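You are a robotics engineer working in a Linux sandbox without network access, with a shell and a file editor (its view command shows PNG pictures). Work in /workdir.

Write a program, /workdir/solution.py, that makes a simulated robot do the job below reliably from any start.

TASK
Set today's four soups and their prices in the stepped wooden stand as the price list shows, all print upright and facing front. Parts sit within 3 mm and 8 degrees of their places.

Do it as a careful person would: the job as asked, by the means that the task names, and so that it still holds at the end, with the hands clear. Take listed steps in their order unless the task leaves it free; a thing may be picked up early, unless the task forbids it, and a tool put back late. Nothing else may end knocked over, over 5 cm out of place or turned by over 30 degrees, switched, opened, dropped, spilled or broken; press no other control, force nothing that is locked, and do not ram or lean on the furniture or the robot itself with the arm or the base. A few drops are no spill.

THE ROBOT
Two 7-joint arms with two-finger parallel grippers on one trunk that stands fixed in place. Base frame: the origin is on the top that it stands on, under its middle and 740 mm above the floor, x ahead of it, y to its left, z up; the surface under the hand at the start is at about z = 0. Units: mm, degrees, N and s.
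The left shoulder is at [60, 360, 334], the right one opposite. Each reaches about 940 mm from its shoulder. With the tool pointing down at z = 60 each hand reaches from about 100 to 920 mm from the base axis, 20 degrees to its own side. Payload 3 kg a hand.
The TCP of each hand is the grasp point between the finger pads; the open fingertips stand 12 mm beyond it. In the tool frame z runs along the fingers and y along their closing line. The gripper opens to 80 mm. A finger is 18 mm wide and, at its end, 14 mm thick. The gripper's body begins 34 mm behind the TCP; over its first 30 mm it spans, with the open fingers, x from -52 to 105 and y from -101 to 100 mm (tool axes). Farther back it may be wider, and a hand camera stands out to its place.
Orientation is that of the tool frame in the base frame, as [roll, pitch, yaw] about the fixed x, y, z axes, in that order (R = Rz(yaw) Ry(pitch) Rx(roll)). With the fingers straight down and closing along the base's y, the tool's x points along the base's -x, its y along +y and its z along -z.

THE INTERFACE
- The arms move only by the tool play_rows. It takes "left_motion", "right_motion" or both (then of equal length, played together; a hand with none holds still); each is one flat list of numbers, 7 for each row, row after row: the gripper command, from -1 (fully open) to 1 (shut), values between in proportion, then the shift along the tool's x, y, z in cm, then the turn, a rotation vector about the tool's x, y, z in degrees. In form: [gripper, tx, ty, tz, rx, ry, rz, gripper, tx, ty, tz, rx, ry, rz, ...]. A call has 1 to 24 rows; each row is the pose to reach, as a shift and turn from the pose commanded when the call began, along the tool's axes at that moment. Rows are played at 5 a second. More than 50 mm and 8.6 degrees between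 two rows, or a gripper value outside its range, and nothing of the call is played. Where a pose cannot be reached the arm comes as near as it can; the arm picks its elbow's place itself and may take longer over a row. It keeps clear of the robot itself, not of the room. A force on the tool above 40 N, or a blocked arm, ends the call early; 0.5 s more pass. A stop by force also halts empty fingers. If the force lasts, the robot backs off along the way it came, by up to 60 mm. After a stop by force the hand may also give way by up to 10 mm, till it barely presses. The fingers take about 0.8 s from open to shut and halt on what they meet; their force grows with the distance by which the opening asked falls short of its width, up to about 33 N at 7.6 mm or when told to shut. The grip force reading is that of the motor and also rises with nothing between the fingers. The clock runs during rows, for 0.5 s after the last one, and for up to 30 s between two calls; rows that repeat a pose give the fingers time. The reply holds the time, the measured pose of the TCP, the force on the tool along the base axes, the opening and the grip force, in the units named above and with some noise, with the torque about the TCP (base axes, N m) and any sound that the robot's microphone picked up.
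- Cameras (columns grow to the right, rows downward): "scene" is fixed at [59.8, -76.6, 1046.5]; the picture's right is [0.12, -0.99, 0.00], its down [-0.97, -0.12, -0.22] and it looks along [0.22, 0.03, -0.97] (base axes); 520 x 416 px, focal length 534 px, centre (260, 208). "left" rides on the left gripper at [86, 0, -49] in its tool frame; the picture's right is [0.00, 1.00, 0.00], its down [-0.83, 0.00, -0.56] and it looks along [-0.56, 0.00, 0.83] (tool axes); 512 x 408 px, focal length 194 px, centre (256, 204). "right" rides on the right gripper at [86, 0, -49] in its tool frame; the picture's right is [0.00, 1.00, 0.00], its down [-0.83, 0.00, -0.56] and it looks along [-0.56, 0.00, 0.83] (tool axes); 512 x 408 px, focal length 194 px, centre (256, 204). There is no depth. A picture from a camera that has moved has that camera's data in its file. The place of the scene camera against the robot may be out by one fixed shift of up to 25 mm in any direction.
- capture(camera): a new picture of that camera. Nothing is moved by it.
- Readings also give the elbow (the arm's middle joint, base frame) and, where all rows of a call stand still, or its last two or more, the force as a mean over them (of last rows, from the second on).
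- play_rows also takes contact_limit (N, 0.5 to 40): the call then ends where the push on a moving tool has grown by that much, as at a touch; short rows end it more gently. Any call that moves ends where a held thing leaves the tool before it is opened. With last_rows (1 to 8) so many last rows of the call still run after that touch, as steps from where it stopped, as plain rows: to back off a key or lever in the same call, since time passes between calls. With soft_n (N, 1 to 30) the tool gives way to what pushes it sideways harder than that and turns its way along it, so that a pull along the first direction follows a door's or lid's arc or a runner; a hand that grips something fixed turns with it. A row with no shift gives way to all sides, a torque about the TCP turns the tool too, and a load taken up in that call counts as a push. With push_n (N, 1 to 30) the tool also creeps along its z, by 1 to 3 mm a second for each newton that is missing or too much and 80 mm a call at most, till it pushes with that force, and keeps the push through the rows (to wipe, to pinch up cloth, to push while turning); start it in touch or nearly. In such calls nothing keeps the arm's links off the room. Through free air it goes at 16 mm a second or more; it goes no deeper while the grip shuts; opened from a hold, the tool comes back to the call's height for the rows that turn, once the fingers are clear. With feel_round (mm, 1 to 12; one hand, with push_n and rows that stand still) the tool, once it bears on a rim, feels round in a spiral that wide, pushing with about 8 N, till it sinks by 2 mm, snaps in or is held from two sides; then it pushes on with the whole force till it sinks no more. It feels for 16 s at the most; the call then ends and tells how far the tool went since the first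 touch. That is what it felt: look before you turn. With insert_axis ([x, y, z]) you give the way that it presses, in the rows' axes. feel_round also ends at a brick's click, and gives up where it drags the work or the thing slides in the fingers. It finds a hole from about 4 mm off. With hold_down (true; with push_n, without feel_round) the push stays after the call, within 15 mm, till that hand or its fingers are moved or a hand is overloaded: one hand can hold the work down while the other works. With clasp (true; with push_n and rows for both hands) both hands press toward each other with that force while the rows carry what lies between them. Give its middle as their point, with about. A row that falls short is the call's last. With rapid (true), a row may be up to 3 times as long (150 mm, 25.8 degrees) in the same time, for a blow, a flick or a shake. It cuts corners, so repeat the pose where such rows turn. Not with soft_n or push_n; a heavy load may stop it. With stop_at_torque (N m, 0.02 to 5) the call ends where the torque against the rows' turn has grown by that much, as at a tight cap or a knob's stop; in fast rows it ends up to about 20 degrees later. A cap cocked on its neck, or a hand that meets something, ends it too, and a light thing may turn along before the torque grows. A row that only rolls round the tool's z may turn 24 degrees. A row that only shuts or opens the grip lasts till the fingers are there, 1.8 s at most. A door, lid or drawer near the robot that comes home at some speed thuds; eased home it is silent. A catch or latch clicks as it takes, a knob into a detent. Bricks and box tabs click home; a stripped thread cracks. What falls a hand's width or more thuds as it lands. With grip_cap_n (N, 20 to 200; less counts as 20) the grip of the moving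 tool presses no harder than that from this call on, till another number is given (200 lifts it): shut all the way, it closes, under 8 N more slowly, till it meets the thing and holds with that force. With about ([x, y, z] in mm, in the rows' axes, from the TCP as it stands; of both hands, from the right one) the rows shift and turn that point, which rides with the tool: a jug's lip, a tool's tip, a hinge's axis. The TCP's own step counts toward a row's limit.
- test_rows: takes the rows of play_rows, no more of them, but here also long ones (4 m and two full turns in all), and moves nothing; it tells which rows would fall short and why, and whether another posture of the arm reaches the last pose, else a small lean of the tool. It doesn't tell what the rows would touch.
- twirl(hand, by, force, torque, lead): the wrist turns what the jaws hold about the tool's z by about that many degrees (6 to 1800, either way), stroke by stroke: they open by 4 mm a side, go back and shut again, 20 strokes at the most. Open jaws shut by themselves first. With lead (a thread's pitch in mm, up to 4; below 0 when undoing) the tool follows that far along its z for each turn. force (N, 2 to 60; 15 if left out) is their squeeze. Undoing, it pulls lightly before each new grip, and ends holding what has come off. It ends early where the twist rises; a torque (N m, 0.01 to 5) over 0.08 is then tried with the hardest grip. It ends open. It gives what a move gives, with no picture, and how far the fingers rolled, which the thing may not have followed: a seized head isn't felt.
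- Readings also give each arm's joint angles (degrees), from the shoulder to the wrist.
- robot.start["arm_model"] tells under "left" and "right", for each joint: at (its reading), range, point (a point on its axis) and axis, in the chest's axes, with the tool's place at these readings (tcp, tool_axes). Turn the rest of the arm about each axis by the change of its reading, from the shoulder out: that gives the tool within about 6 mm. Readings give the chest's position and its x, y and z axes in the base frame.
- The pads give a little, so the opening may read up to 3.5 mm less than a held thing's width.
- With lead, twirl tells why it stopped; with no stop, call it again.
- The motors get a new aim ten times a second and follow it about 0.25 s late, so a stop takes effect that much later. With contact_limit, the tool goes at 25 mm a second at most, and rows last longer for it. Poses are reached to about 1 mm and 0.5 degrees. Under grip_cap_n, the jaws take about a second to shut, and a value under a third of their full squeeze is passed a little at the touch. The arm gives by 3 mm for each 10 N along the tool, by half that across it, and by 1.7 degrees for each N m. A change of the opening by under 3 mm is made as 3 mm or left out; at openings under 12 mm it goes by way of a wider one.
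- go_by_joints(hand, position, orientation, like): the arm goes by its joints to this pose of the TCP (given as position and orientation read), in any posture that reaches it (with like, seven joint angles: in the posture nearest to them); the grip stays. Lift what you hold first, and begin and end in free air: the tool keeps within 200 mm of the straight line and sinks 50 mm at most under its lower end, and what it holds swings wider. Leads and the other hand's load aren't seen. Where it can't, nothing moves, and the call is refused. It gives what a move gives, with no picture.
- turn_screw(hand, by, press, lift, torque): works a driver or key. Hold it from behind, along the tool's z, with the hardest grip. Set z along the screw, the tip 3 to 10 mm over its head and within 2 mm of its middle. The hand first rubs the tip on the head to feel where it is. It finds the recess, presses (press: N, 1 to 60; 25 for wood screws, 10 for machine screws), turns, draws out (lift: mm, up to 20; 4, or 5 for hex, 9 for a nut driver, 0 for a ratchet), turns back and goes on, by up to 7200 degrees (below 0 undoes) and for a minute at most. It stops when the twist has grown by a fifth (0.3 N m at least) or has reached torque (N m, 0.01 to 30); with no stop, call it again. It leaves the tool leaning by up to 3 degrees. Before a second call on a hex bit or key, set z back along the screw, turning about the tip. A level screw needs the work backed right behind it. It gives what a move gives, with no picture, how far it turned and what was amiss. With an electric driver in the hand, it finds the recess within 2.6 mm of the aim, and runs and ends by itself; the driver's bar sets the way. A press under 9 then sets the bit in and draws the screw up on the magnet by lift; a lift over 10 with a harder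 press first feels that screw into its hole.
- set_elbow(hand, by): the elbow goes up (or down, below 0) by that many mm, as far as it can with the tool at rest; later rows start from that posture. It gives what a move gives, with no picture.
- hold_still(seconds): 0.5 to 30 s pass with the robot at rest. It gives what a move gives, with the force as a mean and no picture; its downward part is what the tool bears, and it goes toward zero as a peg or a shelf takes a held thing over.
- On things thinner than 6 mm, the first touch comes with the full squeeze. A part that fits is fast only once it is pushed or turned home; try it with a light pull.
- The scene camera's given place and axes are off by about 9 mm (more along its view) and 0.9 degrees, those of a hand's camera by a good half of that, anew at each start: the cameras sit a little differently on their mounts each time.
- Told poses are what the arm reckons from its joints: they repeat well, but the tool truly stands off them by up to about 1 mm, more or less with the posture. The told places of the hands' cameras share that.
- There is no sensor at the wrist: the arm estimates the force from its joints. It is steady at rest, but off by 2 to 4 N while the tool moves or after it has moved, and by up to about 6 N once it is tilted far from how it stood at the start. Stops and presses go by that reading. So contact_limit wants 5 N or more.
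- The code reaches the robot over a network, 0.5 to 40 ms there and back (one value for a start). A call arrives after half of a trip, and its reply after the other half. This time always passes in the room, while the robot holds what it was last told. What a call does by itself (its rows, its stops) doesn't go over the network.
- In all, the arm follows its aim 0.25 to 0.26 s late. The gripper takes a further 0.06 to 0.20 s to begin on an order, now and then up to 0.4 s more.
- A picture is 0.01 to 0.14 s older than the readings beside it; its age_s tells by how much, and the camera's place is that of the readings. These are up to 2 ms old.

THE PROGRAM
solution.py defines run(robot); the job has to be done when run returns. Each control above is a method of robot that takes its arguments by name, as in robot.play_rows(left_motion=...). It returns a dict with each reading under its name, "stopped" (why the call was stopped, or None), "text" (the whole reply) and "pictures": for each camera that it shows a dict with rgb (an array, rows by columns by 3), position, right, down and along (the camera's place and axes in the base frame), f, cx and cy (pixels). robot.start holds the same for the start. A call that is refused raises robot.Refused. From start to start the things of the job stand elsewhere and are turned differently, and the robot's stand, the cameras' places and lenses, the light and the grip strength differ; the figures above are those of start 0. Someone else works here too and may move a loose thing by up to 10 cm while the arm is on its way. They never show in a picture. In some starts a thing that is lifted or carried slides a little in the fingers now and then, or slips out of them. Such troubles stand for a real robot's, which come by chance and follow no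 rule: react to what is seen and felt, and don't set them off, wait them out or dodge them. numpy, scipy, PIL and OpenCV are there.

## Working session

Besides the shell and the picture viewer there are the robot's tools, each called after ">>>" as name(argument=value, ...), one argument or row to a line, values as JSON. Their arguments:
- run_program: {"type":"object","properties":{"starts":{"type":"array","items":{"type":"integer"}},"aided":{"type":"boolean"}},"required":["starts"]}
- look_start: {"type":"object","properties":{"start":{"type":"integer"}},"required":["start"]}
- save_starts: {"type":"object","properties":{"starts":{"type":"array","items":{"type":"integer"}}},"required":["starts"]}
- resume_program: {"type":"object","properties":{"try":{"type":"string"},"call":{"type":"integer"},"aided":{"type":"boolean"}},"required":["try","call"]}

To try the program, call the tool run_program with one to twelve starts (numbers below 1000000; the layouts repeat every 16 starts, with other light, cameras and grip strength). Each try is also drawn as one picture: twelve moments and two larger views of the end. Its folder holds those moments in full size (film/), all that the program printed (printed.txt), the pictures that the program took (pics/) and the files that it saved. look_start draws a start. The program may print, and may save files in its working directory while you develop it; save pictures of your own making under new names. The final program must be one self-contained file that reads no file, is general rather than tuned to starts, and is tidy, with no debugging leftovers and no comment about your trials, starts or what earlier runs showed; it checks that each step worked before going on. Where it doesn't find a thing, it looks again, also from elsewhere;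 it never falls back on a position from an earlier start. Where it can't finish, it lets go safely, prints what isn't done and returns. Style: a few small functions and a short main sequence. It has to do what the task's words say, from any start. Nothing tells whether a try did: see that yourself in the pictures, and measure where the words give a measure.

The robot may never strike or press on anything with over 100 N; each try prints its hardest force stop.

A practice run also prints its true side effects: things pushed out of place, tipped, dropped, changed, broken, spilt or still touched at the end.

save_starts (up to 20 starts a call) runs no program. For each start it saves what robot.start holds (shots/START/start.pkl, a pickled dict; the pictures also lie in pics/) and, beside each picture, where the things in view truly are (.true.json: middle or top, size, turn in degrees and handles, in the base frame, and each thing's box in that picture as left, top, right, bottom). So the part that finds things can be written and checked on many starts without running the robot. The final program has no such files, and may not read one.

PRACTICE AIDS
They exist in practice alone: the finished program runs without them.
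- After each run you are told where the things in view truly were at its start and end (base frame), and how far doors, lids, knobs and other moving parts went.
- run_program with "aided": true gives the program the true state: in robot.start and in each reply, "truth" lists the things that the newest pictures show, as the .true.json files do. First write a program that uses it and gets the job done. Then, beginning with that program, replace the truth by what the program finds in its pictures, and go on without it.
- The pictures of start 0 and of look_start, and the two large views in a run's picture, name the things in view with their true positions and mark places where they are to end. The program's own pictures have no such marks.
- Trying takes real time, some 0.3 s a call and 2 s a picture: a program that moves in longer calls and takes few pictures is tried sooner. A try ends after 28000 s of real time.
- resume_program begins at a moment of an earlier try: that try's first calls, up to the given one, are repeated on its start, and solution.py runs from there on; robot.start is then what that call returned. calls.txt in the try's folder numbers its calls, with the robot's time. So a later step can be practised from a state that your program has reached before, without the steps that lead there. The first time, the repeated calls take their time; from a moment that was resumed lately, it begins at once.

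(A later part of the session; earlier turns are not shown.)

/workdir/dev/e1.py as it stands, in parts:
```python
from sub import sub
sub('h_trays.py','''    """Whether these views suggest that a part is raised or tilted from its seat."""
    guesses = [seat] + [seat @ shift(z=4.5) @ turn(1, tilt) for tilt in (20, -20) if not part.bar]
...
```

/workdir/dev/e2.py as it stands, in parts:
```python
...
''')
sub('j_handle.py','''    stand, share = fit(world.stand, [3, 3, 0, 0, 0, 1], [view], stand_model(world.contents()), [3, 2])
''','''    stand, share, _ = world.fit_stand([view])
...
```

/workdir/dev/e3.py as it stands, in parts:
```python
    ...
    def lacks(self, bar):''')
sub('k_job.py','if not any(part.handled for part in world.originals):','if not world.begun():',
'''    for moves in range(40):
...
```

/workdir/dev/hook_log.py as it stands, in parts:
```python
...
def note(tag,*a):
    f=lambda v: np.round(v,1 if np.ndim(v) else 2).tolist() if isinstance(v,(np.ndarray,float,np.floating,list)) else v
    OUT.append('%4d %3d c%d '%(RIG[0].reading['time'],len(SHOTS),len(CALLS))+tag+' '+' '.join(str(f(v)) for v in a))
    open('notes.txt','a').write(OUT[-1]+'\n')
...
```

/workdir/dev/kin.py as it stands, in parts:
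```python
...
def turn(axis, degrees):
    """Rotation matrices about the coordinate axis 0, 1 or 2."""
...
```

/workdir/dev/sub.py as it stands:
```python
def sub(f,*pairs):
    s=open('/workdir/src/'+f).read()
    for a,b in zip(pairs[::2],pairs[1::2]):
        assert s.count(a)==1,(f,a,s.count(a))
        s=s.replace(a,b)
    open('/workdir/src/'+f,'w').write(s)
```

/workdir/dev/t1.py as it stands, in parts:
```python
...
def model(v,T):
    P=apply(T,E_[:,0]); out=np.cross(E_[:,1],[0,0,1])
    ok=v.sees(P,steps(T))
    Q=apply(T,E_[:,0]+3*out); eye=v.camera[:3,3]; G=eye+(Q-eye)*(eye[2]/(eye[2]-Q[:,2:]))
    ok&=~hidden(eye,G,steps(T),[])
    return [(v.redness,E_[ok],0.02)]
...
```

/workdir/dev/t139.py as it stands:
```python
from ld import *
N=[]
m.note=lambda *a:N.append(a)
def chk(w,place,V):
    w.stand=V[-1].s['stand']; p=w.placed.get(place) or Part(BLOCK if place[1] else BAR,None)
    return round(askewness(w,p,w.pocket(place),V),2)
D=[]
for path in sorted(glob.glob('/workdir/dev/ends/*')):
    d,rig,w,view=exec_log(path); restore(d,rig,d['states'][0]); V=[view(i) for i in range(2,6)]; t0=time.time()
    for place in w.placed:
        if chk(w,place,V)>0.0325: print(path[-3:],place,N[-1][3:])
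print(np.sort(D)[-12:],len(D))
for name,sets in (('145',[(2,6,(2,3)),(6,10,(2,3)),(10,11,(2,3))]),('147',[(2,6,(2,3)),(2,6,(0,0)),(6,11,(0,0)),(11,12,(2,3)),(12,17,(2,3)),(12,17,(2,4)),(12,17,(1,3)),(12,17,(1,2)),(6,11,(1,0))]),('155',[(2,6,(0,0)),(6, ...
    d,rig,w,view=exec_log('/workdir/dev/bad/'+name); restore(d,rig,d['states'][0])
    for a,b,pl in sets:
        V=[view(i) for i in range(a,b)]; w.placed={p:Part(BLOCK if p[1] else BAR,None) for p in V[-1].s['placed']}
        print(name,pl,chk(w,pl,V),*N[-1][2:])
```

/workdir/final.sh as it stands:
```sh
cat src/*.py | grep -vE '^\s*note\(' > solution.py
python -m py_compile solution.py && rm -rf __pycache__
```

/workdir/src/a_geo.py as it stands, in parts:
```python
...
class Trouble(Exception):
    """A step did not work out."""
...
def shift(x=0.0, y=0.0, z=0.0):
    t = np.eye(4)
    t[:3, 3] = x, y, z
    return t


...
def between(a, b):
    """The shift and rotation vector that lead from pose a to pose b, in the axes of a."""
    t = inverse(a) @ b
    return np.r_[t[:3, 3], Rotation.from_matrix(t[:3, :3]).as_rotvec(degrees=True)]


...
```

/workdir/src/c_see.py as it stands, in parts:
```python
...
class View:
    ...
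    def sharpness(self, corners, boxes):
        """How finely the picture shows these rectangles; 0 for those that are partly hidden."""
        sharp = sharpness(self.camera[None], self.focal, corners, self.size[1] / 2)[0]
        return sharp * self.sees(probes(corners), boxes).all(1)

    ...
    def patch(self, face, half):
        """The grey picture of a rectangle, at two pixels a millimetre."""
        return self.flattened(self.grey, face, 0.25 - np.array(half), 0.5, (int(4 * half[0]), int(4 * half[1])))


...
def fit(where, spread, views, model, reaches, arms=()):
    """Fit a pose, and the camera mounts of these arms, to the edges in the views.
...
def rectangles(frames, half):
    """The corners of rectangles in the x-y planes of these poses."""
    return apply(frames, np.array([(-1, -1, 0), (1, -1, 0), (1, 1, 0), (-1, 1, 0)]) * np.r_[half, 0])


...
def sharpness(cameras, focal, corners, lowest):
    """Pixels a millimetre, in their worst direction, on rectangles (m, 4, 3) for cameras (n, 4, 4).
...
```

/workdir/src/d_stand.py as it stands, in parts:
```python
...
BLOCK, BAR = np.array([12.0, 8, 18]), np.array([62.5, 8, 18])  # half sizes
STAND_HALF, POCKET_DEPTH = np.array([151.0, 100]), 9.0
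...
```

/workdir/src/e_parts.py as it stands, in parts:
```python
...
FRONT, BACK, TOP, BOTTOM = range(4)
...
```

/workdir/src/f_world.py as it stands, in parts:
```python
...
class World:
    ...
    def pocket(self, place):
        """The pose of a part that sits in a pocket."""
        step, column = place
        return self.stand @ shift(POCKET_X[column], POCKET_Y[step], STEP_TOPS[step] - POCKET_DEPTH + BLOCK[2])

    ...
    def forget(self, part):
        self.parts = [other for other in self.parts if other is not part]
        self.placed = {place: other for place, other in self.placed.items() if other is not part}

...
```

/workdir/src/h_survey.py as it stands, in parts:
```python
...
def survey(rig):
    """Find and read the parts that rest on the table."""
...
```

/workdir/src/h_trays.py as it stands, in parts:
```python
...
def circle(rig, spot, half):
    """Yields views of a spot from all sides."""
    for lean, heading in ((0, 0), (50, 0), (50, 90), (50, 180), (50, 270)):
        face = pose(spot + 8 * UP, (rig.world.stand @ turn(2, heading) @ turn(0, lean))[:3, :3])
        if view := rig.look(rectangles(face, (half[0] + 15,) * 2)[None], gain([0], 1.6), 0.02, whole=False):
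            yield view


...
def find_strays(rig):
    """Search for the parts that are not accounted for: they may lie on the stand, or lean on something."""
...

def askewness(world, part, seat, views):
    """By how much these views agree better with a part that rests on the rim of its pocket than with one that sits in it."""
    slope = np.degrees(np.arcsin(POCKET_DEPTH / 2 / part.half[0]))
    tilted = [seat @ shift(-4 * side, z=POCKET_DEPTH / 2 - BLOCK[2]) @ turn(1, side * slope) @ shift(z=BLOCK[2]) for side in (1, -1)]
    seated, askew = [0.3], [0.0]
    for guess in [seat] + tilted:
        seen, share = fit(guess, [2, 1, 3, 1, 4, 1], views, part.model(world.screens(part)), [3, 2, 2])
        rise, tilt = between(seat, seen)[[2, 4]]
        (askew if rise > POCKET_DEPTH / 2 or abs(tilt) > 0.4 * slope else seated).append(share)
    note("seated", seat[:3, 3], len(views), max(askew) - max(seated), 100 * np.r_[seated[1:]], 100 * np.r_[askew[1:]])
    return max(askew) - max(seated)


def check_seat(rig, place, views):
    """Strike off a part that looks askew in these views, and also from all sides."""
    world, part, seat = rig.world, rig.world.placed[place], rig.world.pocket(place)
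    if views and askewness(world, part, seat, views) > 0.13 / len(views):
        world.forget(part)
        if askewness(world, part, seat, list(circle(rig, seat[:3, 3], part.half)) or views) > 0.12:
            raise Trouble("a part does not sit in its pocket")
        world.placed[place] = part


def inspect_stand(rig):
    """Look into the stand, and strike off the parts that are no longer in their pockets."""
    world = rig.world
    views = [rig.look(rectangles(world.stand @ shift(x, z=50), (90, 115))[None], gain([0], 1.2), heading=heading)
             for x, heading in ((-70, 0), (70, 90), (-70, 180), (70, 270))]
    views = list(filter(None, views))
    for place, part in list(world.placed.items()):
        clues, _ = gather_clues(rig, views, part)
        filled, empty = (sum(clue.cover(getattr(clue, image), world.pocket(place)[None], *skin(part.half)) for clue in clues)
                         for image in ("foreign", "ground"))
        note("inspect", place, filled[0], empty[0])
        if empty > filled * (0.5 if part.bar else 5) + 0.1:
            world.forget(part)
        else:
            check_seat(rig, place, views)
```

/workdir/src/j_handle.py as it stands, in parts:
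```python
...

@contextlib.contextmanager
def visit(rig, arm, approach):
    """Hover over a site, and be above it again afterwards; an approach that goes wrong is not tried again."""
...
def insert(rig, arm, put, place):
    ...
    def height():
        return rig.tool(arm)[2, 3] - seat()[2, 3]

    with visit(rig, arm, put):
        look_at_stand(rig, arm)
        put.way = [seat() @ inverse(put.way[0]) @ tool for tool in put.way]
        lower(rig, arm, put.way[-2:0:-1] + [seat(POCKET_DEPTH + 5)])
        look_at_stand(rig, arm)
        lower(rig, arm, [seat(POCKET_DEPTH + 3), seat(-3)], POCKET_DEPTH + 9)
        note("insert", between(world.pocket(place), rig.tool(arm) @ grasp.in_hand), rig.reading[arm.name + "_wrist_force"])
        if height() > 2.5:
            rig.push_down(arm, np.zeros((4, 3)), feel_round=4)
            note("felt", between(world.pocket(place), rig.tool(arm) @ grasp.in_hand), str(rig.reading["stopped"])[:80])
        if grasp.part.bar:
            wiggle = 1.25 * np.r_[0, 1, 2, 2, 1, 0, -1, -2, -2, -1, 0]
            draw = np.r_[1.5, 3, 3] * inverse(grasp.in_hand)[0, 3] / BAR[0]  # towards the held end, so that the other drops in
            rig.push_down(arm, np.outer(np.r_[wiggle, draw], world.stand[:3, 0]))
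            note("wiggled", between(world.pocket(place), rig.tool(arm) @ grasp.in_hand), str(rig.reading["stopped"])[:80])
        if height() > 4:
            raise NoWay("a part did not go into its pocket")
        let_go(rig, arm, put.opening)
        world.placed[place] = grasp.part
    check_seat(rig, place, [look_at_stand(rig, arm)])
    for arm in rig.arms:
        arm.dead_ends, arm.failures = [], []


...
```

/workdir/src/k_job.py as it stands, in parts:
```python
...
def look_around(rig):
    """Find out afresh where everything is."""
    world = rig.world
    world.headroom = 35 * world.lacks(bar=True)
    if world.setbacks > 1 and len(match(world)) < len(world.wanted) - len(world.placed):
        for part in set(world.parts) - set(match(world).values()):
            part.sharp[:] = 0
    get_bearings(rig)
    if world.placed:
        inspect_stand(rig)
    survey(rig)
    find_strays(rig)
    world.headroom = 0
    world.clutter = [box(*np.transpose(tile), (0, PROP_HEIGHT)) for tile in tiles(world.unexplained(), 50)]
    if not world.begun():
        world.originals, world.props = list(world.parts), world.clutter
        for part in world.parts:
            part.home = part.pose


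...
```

```bash
cd /workdir/dev; python - <<'E'
from sub import sub
p='/workdir/src/h_trays.py'; s=open(p).read()
a=s.index('def askewness'); b=s.index('def inspect_stand')
s=s[:a]+'''def bar_sits(bar, seat, views, screens):
    """Whether a bar's edges agree best with its seat, rather than with an end or all of it on the pocket's rim."""
    slope = np.degrees(POCKET_DEPTH / 2 / BAR[0])
    guesses = [seat @ shift(-2.5 * side, z=abs(side) * POCKET_DEPTH / 2) @ turn(1, side * slope) for side in (0, 1, -1)]
    seen, share = max((fit(guess, [2, 1, 3, 1, 4, 1], views, bar.model(screens), [3, 2, 2]) for guess in guesses),
                      key=lambda found: found[1])
    rise, tilt = between(seat, seen)[[2, 4]]
    note("seated", seat[:3, 3], len(views), share, rise, tilt)
    return share > 0.55 and rise < POCKET_DEPTH / 2 and abs(tilt) < 0.4 * slope


def block_sits(block, seat, views, screens):
    """Whether the digit on a block's top shows over the middle of its seat."""
    top = seat @ block.faces[TOP]
    thirds = [np.mean(np.hsplit(view.patch(top, (9, 5)), 3), (1, 2))
              for view in views if view.sharpness(rectangles(top, (7, 5))[None], screens)[0]]
    note("seated", seat[:3, 3], len(views), [middle / max(left, right) for left, middle, right in thirds])
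    return bool(thirds) and np.median([middle / max(left, right) for left, middle, right in thirds]) > 1.2


def check_seat(rig, place, views):
    """Strike off a part that does not seem to sit in its pocket in these views, nor from all sides."""
    world, part, seat = rig.world, rig.world.placed[place], rig.world.pocket(place)
    sits, screens = bar_sits if part.bar else block_sits, world.screens(part)
    if not sits(part, seat, views, screens):
        world.forget(part)
        if not sits(part, seat, list(circle(rig, seat[:3, 3], part.half)), screens):
            raise Trouble("a part does not sit in its pocket")
        world.placed[place] = part


'''+s[b:]
open(p,'w').write(s)
sub('h_trays.py','''    """Look into the stand, and strike off the parts that are no longer in their pockets."""''','''    """Look into the stand, and strike off the parts that are no longer in their pockets; gives the views."""''',
'''            world.forget(part)
        else:
            check_seat(rig, place, views)
''','''            world.forget(part)
    return views
''')
sub('k_job.py','''    if world.placed:
        inspect_stand(rig)
    survey(rig)
    find_strays(rig)
''','''    views = inspect_stand(rig) if world.placed else []
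    survey(rig)
    find_strays(rig)
    if not any(part.stray for part in world.parts):
        for place in list(world.placed):
            check_seat(rig, place, views)
''')
sub('j_handle.py','if height() > 2.5:','if height() > SEATED:','if height() > 4:','if height() > SEATED:',
'''@contextlib.contextmanager
def visit''','''SEATED = 2.5  # a part that stays higher above its seat is not in its pocket


@contextlib.contextmanager
def visit''')
p='t139.py'; s=open(p).read()
s=s.replace('return round(askewness(w,p,w.pocket(place),V),2)','return not (bar_sits if p.bar else block_sits)(p,w.pocket(place),V,w.screens(p))').replace('if chk(w,place,V)>0.0325: print','if chk(w,place,V): print')
open(p,'w').write(s)
E
python t139.py | sed 's/np.float..//g' | cut -c1-140; grep -h -E "seated .* 1 " ../runs/038_*/notes.txt | grep -E "\[\]" | sort -k9,9 -g | tail -3;  cat ../src/h_survey.py | sed -n 60,131p
```

```text
147 (1, 0) ((0.9315960912052117), (3.880197716340973), (2.8785578659066338))
155 (1, 0) ((0.9969788519637462), (2.8815870622706043), (-3.928025200293175))
[] 0
145 (2, 3) True 4 [(0.41824147), (0.48830083)]
145 (2, 3) True 4 [(0.38251573), (0.4779264)]
145 (2, 3) True 1 [(0.6019728)]
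147 (2, 3) True 4 [(0.46702752), (0.49742544), (0.45665205)]
147 (0, 0) True 4 0.9352941176470588 4.5689414329871205 -4.168098807877122
147 (0, 0) True 5 0.9380165289256198 4.5503843146592935 -4.222109138466745
147 (2, 3) True 1 [(0.43519717)]
147 (2, 3) True 5 [(0.39214525), (0.48313057), (0.50685465), (0.47427356), (0.45026824)]
147 (2, 4) True 5 [(1.8528341), (1.0505841), (1.3365943), (0.9441521), (1.0061667)]
147 (1, 3) False 5 [(2.4876986), (2.6805947), (2.5697403), (2.2530859)]
147 (1, 2) False 5 [(1.6695794), (2.500342)]
147 (1, 0) False 5 0.9577777777777777 -0.04568041227101105 0.007440410892505978
155 (0, 0) True 4 0.9642857142857143 3.4056246450363084 -4.222563773637186
155 (0, 0) True 5 0.9534883720930233 3.687100391214191 -3.984550716997703
155 (2, 3) True 4 [(0.9873196), (0.95891863), (0.98934555), (0.998161)]
1740 152 c1074 seated [437.5, 105.6, 91.0] 1 -1.0 [100.0, 100.0, 100.0] []
1147 103 c733 seated [356.5, 147.3, 71.0] 1 -0.99 [98.9, 98.9, 97.8] []
 764  73 c440 seated [304.7, 280.3, 51.0] 1 -0.93 [93.3, 93.3, 92.2] []
        part.refit(world.views, world.screens(part))
        part.study(world.views, world.screens(part))


def read_parts(rig, parts):
    """Look at the fronts of these parts until all are legible or no viewpoint shows more."""
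    world = rig.world
    for _ in range(30):
        parts = [part for part in parts if part in world.parts]
        faces = [face for part in parts for face in part.unread()]
        view = faces and rig.look(np.array([face[0] for face in faces]), gain([face[1] for face in faces], LEGIBLE * 1.1), 0.1)
        if not view:
            return
        for part in parts:
            screens = world.screens(part)
            if view in clearest(world.views, part.pose[:3, 3], screens):
                if not part.has_its_colour([view], screens):
                    world.parts.remove(part)
                    continue
                part.refit(world.views, screens)
                part.study(world.views, screens)


def survey(rig):
    """Find and read the parts that rest on the table."""
    world = rig.world
    take_stock(world)
    for _ in range(3):
        known = list(world.parts)
        spots = [(low + high) / 2 for low, high in tiles(world.unexplained(), 30)]
        cover(rig, table_patches([spot for spot in spots if spot[0] < world.edges[0] - 150], 6), 0.7, 6, 0.5)
        read_parts(rig, world.parts)
        take_stock(world)
        if world.parts == known:
            break


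def find_furniture(rig):
    """Find the stand, the list and the table's edges for the first time."""
    world = rig.world
    rig.look(rectangles(shift(560) @ turn(2, -90) @ turn(0, LIST_LEAN) @ shift(y=150), (330, 150))[None], gain([0], 1.0))
    world.stand, world.board = find_stand(world.views, rig.random), find_list(world.views)
    if world.board is None:
        raise Trouble("the price list was not found")
    world.measure_table()
    calibrate(rig)
    study_list(rig)
    world.measure_table()


def find_stand_again(rig):
    world = rig.world
    rig.look(rectangles(world.stand @ shift(z=50), STAND_HALF + 60)[None], gain([0], 1.0))
    if world.fit_stand(world.views)[1] < 0.6:
        world.stand = find_stand(world.views, rig.random)
    world.stand, share, _ = world.fit_stand(world.views)
    if share < 0.6:
        raise Trouble("the stand was not seen clearly")


def get_bearings(rig):
    """Look over the whole table afresh."""
    world = rig.world
    world.settled, world.views = False, []
    if not world.wanted:
        world.edges = None
    overlook(rig)
    if world.wanted:
        find_stand_again(rig)
    else:
        find_furniture(rig)
    world.settled = True
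```

```bash
cd /workdir; sh final.sh; python dev/unused.py; cat src/g_rig.py; sed -n 1,40p src/a_geo.py
```

```text
undefined set()
2131 lines; over 120: 68 over 140: 0 max 132
226 [(38, 'fit'), (37, 'route'), (35, 'rough_grasps'), (29, 'relay'), (29, 'insert'), (24, 'approach'), (22, 'take'), (21, 'viewpoints'), (20, 'look_around'), (20, '__init__')]

# ------------------------------------------------------------------ moving

DOWN = np.diag([-1.0, 1, -1, 1])
FINGER_ROW = 38  # the fingertips reach up to this row below a picture's middle
TRAVEL_GAP = 12.0
TOUCH = 8.0  # N
BODY_GAP = 14.0  # the robot keeps at least this far from itself
TUCKED = np.array([0, -30, 0, 120, 0, 75, 0])
ORDINARY = np.array([(-150, -42, -70, 15, -70, -28, -200), (150, 80, 70, 168, 70, 140, 114)])  # limits for postures on the way


class Rig:
    """The robot with its latest readings, moved so that it keeps clear of what is known to be there."""

    def __init__(self, robot):
        self.robot, self.reading = robot, robot.start
        self.arms = [Arm(name, robot.start) for name in ("right", "left")]
        self.world, self.random = World(self.arms), np.random.default_rng(0)

    def call(self, control, **arguments):
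        try:
            self.reading = getattr(self.robot, control)(**arguments)
        except self.robot.Refused as refusal:
            raise NoWay(f"{control} was refused: {refusal}")
        stopped = self.reading["stopped"]
        for arm in self.arms:
            arm.opening = round(self.reading[arm.name + "_opening"])
            if arm.load and (arm.opening < 10 or "left the tool" in (stopped or "")):
                arm.load = None
                raise Trouble("a part slipped out of the fingers")
        return stopped

    def imagine(self, **changes):
        """The robot in a world that differs from the real one, to plan with."""
        rig = copy.copy(self)
        rig.world = copy.copy(self.world)
        vars(rig.world).update(changes)
        return rig

    def other(self, arm):
        return self.arms[arm is self.arms[0]]

    def joints(self, arm):
        return np.array(self.reading[arm.name + "_joint angles"])

    def tool(self, arm):
        return told_tool(self.reading, arm.name)

    def body(self, arm, q):
        """The balls around an arm in a posture."""
        return np.r_[arm.foot_balls, np.c_[arm.balls(arm.frames(q))[0], LINK_BALLS[:, 4]]]

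    def scene(self, arm, boxes, hand, other_posture=None):
        """What an arm carries and what it has to avoid; the other arm rests unless its posture is given."""
        other = self.other(arm)
        q = other.rest if other_posture is None else other_posture
        boxes = boxes + [(other.tool(q) @ where, half) for where, half in other.hand()]
        balls = np.r_[MAST_BALLS, self.body(other, q) + (0, 0, 0, BODY_GAP), other.base_balls]
        return SimpleNamespace(boxes=stack(boxes), balls=balls, base=arm.base_balls.copy(), hand=stack(hand))

    def airspace(self, arm, hand, other_posture=None):
        """The scene for quick moves, which keep farther from everything."""
        scene = self.scene(arm, self.world.hazards(), hand, other_posture)
        scene.balls[:, 3] += 15
        scene.base[:, 3] += 8
        return scene

    def hand_gaps(self, tools, scene):
        """The room to spare around the hand at these tool poses."""
        return np.minimum(box_gaps(tools[:, None] @ scene.hand[0], scene.hand[1], scene.boxes).min(1), self.body_gaps(tools, scene))

    def body_gaps(self, tools, scene):
        """The room to spare between the hand at these tool poses and the rest of the robot."""
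        balls = np.r_[scene.balls, scene.base]
        return (point_gaps(balls[:, :3], tools[:, None] @ scene.hand[0], scene.hand[1]) - balls[:, 3:]).min((1, 2))

    def link_gaps(self, arm, q, scene):
        """The room to spare around the arm's links in these postures."""
        frames = arm.frames(q)
        middles, radii = arm.balls(frames), LINK_BALLS[:, 4]

        def to_balls(mine, others, sizes):
            return (norm(middles[:, mine, None] - others, axis=-1) - radii[mine, None] - sizes).min((1, 2))

        def to_hand(mine):
            gaps = point_gaps(middles[:, mine], frames[:, -1:] @ scene.hand[0], scene.hand[1])
            return (gaps - radii[mine, None]).min((1, 2))

        return np.min([(point_gaps(middles, *scene.boxes) - radii[:, None]).min((1, 2)),
                       to_balls(slice(None), scene.balls[:, :3], scene.balls[:, 3]) - 4,
                       to_balls(slice(11, None), scene.base[:, :3], scene.base[:, 3]) + 12,
                       to_balls(WRIST_BALLS, middles[:, None, UPPER_BALLS], radii[UPPER_BALLS]),
                       to_hand(UPPER_BALLS), to_hand(FORE_BALLS) + 10], 0)

    def gaps(self, arm, q, scene):
        return np.minimum(self.hand_gaps(arm.frames(q)[:, -1], scene), self.link_gaps(arm, q, scene))

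    def postures(self, arm, tool, scene, gap=TRAVEL_GAP):
        """The free postures for a tool pose, easiest first, with their costs."""
        q = arm.postures(tool)
        q = q[(arm.slack(q).min(1) > 3) & arm.may_reach(q)]
        if not len(q):
            return q, np.zeros(0)
        gaps = self.link_gaps(arm, q, scene)
        costs = arm.strain(q) + np.maximum(40 - gaps, 0)
        order = [i for i in np.argsort(costs) if gaps[i] > gap]
        return q[order], costs[order]

    def route(self, arm, goal, scene, plain):
        """Postures to pass on a free way to the goal posture: a plain way if possible, else one found by chance, or None."""
        begin = self.joints(arm)
        need = min(TRAVEL_GAP if plain else 25, self.gaps(arm, [begin, goal], scene).min() - 0.5)

        def reach(a, b, need=need):
            """The last posture to which the straight way from a to b is free."""
            q = np.linspace(a, b, 3 + int(np.abs(b - a).max() / 3))
            for begun in range(0, len(q), 12):
                for blocked in np.flatnonzero(self.gaps(arm, q[begun:begun + 12], scene) <= need):
                    return q[max(begun + blocked - 4, 0)]
            return b

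        def grow(tree, q):
            way = min(tree, key=lambda way: norm(way[-1] - q))
            tree.append(way + [reach(way[-1], q)])
            return tree[-1]

        if plain and reach(begin, goal) is goal:
            return [goal]
        trees = [[begin]], [[goal]]
        for q in arm.trail[:-13:-1] if plain else ():  # the way that it came by may be narrower
            trees[0].append(trees[0][-1] + [reach(trees[0][-1][-1], q, need - 8)])
        lifts = [arm.follow(q, shift(z=z) @ arm.tool(q)) for z in (70, 150) for q in (begin, goal) if plain]
        for count in range(800):
            guess = self.random.normal(begin + (goal - begin) * np.clip(self.random.uniform(-0.2, 1.2), 0, 1), 10 + count / 15)
            guess = np.clip(guess + self.random.uniform() * (TUCKED - guess) * (TUCKED != 0), *ORDINARY)
            if count < len(lifts) and lifts[count] is not None:
                guess = lifts[count][-1]
            way = grow(trees[count % 2], guess)
            back = grow(trees[1 - count % 2], way[-1])
            if back[-1] is way[-1] and norm(way[-1] - way[0]) > 10:
                way, i = (way + back[-2::-1])[::1 - 2 * (count % 2)], 0
                while i < len(way) - 2:
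                    skips = [j for j in range(i + 2, len(way) - (i == 0)) if reach(way[i], way[j]) is way[j]]
                    way[i + 1:max(skips, default=i + 1)], i = [], i + 1
                return way[1:]

    def go_to(self, arm, q):
        """Go by the joints to the tool pose of a posture; tells whether the arm took that posture."""
        arm.trail.append(self.joints(arm))
        tool = arm.tool(q)
        with warnings.catch_warnings(action="ignore"):
            angles = Rotation.from_matrix(tool[:3, :3]).as_euler("xyz", degrees=True)
        goal = dict(position=tool[:3, 3].tolist(), orientation=angles.tolist(), like=q.tolist())
        if stopped := self.call("go_by_joints", hand=arm.name, **goal):
            raise Trouble(stopped)
        return norm(np.diff(arm.balls(arm.frames([q, self.joints(arm)])), axis=0), axis=2).max() < 45

    def hop(self, arm, a, b):
        """Go from posture a to b, in short legs that keep the tool near a straight line."""
        places = arm.frames(np.linspace(a, b, 9))[:, -1, :3, 3]
        bow = norm(places - np.linspace(places[0], places[-1], 9), axis=1).max()
        if bow > 140 or places[:, 2].min() < places[::8, 2].min() - 35 or np.abs(b - a).max() > 90:
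            self.hop(arm, a, (a + b) / 2)
            self.hop(arm, (a + b) / 2, b)
        elif not self.go_to(arm, b):
            if arm.slack(self.joints(arm)).min() < 0:
                self.go_to(arm, a)
            raise NoWay(f"the {arm.name} arm took another posture")

    def travel(self, arm, goal):
        """Bring the arm through free air into a posture, after the other one has made room."""
        other = self.other(arm)
        if np.abs(between(self.tool(arm), arm.tool(goal))).max() < 3:
            return
        if goal is not arm.rest:
            self.rest(other)
        for attempt in range(4):
            way = self.route(arm, goal, self.airspace(arm, arm.hand(), self.joints(other)), plain=not attempt)
            if not way:
                break
            with contextlib.suppress(NoWay):
                for q in way:
                    self.hop(arm, self.joints(arm), q)
                return
        arm.dead_ends.append(goal)
        raise NoWay(f"no free way for the {arm.name} arm")

    def rest(self, arm):
        if norm(self.tool(arm)[:3, 3] - arm.tool(arm.rest)[:3, 3]) > 30:
            self.travel(arm, arm.rest)

    def raise_hands(self):
        rows = [float(value) for k in range(1, 5) for value in (-1, 2 * k, 0, -4 * k, 0, 0, 0)]
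        self.call("play_rows", left_motion=rows, right_motion=rows)

    def rows(self, arm, goal, stride):
        way = between(self.tool(arm), goal)
        count = int(min(24, np.ceil(max(norm(way[:3]) / stride, norm(way[3:]) / 6, 1))))
        return [value for part in np.linspace(0, 1, count + 1)[1:]
                for value in (arm.command, *(way[:3] * part / 10).tolist(), *(way[3:] * part).tolist())]

    def slide(self, arm, goal, stride=30.0, **limits):
        """Move the tool straight to a pose; tells why it was stopped, if it was."""
        return self.call("play_rows", **{arm.name + "_motion": self.rows(arm, goal, stride)}, **limits)

    def push_down(self, arm, shifts, **terms):
        """Press the tool down lightly while it goes through these shifts (base axes)."""
        axes = self.tool(arm)[:3, :3]
        rows = [value for step in shifts for value in (arm.command, *(step @ axes / 10).tolist(), 0, 0, 0)]
        self.call("play_rows", **{arm.name + "_motion": rows}, push_n=TOUCH, insert_axis=(-UP @ axes).tolist(), **terms)

    def can_slide(self, arm, goal):
        reply = self.robot.test_rows(**{arm.name + "_motion": self.rows(arm, goal, 30.0)})
        return "fall short" not in reply["text"]

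    def grip(self, arm, opening):
        arm.command = float(1 - opening / 40)
        self.call("play_rows", **{arm.name + "_motion": [arm.command, 0, 0, 0, 0, 0, 0] * 2})

    def picture(self, arm):
        self.call("hold_still", seconds=0.5)
        shot = self.robot.capture(camera=arm.name)["pictures"][arm.name]
        view = View(shot, arm, self.tool(arm), np.concatenate([MAST_BALLS] + [self.body(a, self.joints(a)) for a in self.arms]))
        if self.world.settled:
            self.world.check_stand(view)
        return view

    def viewpoints(self, arm, corners, worth, heading=None, whole=True):
        """Free postures from which a hand's camera sees these rectangles, whole or their middles, each with its worth."""
        stride = 1 + len(corners) // 20
        q, cameras = arm.lookouts[::stride], arm.lookout_tools[::stride] @ arm.mount @ arm.mount_error
        sharp = np.concatenate([sharpness(some, arm.focal, corners, FINGER_ROW) for some in np.array_split(cameras, 8)])
        liking = self.random.uniform(0.97, 1, len(q)) * arm.may_reach(q)
        liking /= 1 + arm.strain(q) / 1000 + np.abs(q - self.joints(arm)).sum(1) / 2000
        for view in self.world.views:
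            liking[norm(cameras[:, :3, 3] - view.camera[:3, 3], axis=1) < 40] *= 0.5
        if heading is not None:
            liking *= cameras[:, :3, 0] @ turn(2, heading)[:3, 0] > 0.75
        bounds, screens = worth(sharp) * liking, self.world.screens()
        scene, found, points = self.airspace(arm, arm.hand()), [(0, None)], probes(corners)[:, 0 if whole else -1:].reshape(-1, 3)
        balls = np.r_[MAST_BALLS, self.body(self.other(arm), self.other(arm).rest)] + (0, 0, 0, 15)
        for batch in np.array_split(np.argsort(-bounds), len(q) // 50):
            if bounds[batch[0]] * 0.9 <= max(value for value, _ in found):
                break
            for i in batch[self.gaps(arm, q[batch], scene) > TRAVEL_GAP + 2]:
                blocked = hidden(cameras[i, :3, 3], points, screens, np.r_[balls, self.body(arm, q[i])])
                found.append((worth(sharp[i] * ~blocked.reshape(len(corners), -1).any(1)) * liking[i], q[i]))
        return found[1:]

    def look(self, corners, worth, least=0.0, arms=None, **terms):
        """Take and keep the picture of these rectangles that is worth most, if one is worth more than least."""
        for _ in range(8):
            options = [(value, arm, q) for arm in arms or self.arms for value, q in self.viewpoints(arm, corners, worth, **terms)]
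            value, arm, q = max(options, key=lambda option: option[0], default=(least, None, None))
            if value <= least:
                return None
            with contextlib.suppress(NoWay):
                self.travel(arm, q)
                self.world.views.append(self.picture(arm))
                return self.world.views[-1]
"""Sets the day's soups and prices in the stepped stand as the price list shows.

Lengths are in mm, angles in degrees, poses are 4 x 4 matrices in the base frame.
The frame of a part has x along its print, -y out of its front and z out of its top.
"""
import contextlib
import copy
import functools
import itertools
import warnings
from types import SimpleNamespace

import cv2
import numpy as np
from scipy import ndimage
from scipy.optimize import linear_sum_assignment
from scipy.spatial.transform import Rotation


class Trouble(Exception):
    """A step did not work out."""


class Misfit(Trouble):
    """A hand found things otherwise than expected."""


class NoWay(Trouble):
    """An arm cannot get somewhere; nothing was touched."""


# ------------------------------------------------------------------ geometry

def turn(axis, degrees):
    """Poses turned about the coordinate axis 0, 1 or 2."""
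    a = np.radians(np.asarray(degrees, float))
    i, j = (axis + 1) % 3, (axis + 2) % 3
    t = np.tile(np.eye(4), a.shape + (1, 1))
    t[..., i, i] = t[..., j, j] = np.cos(a)
    t[..., j, i], t[..., i, j] = np.sin(a), -np.sin(a)
```

```bash
cd /workdir; cat dev/endcheck.py; ls runs/038_start172 runs/038_start172/film | head -30; ls runs/038_start172/pics | tail -4; cat runs/038_start172/pics/$(ls runs/038_start172/pics | grep json | tail -1) | cut -c1-400; grep -c "note(" solution.py; md5sum solution.py; cp solution.py old/final_a.py
```

```text
# montage of the stand's front in the last pictures of runs: endcheck.py out.png runs...
from ld import *
import json,os
from PIL import Image
start=pickle.load(open('/tmp/hops.pkl','rb'))[0] if os.path.exists('/tmp/hops.pkl') else pickle.load(open('/workdir/dev/worlds.pkl','rb'))[0]
arms={n:Arm(n,start) for n in('left','right')}
ims=[]
for path in sys.argv[2:]:
    fs=sorted((f for f in glob.glob(path+'/pics/*.json') if 'scene' not in f),key=lambda f:int(os.path.basename(f).split('_')[0]))
    for a in arms.values(): a.red_gain=None
    V=[]
    for f in fs[-16:]:
        s=json.load(open(f)); s['rgb']=np.array(Image.open(f[:-4]+'png').convert('RGB')); a=arms['left' if 'left' in os.path.basename(f) else 'right']
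        v=View(s,a,told_camera(s)@inverse(a.mount),MAST_BALLS); v.raw=s['rgb']; V.append(v)
    S=find_stand(V,np.random.default_rng(0))
    plane=S@shift(0,-15,62)@turn(0,np.degrees(np.arctan2(20,50)))
    def score(v):
        e=apply(inverse(S),v.camera[:3,3]); d=unit(e-(0,0,60)); pts=apply(plane,[(x,y,0) for x in(-150,0,150) for y in(-100,100)])
        return v.sees(pts).mean()**2*max(-d[1],0.02)*max(d[2],0)**.5/norm(e-(0,0,60))
    v=max(V,key=score); im=rectv(v,plane,340,250,1.3)
    im=np.uint8(255*(im/255.)**.7); cv2.putText(im,path[-12:],(3,14),0,.5,(0,0,255),1); ims.append(im)
mont(ims,3,sys.argv[1])
runs/038_start172:
calls.txt
film
film.png
log.pkl
notes.txt
pics
printed.txt
solution.py

runs/038_start172/film:
00_0s.png
01_34s.png
02_110s.png
03_157s.png
04_227s.png
05_363s.png
06_533s.png
07_814s.png
08_952s.png
09_1114s.png
10_1370s.png
11_1588s.png
991_left.json
991_left.png
997_left.json
997_left.png
{"position": [412.5, -101.5, 212.4], "right": [-0.9996, -0.0278, 0.0008], "down": [-0.0279, 0.9995, -0.0133], "along": [-0.0005, -0.0133, -0.9999], "f": 193.7, "cx": 256.0, "cy": 204.0, "age_s": 0.019}
0
b67046fcf98164a817e7cdaa9192064a  solution.py
```

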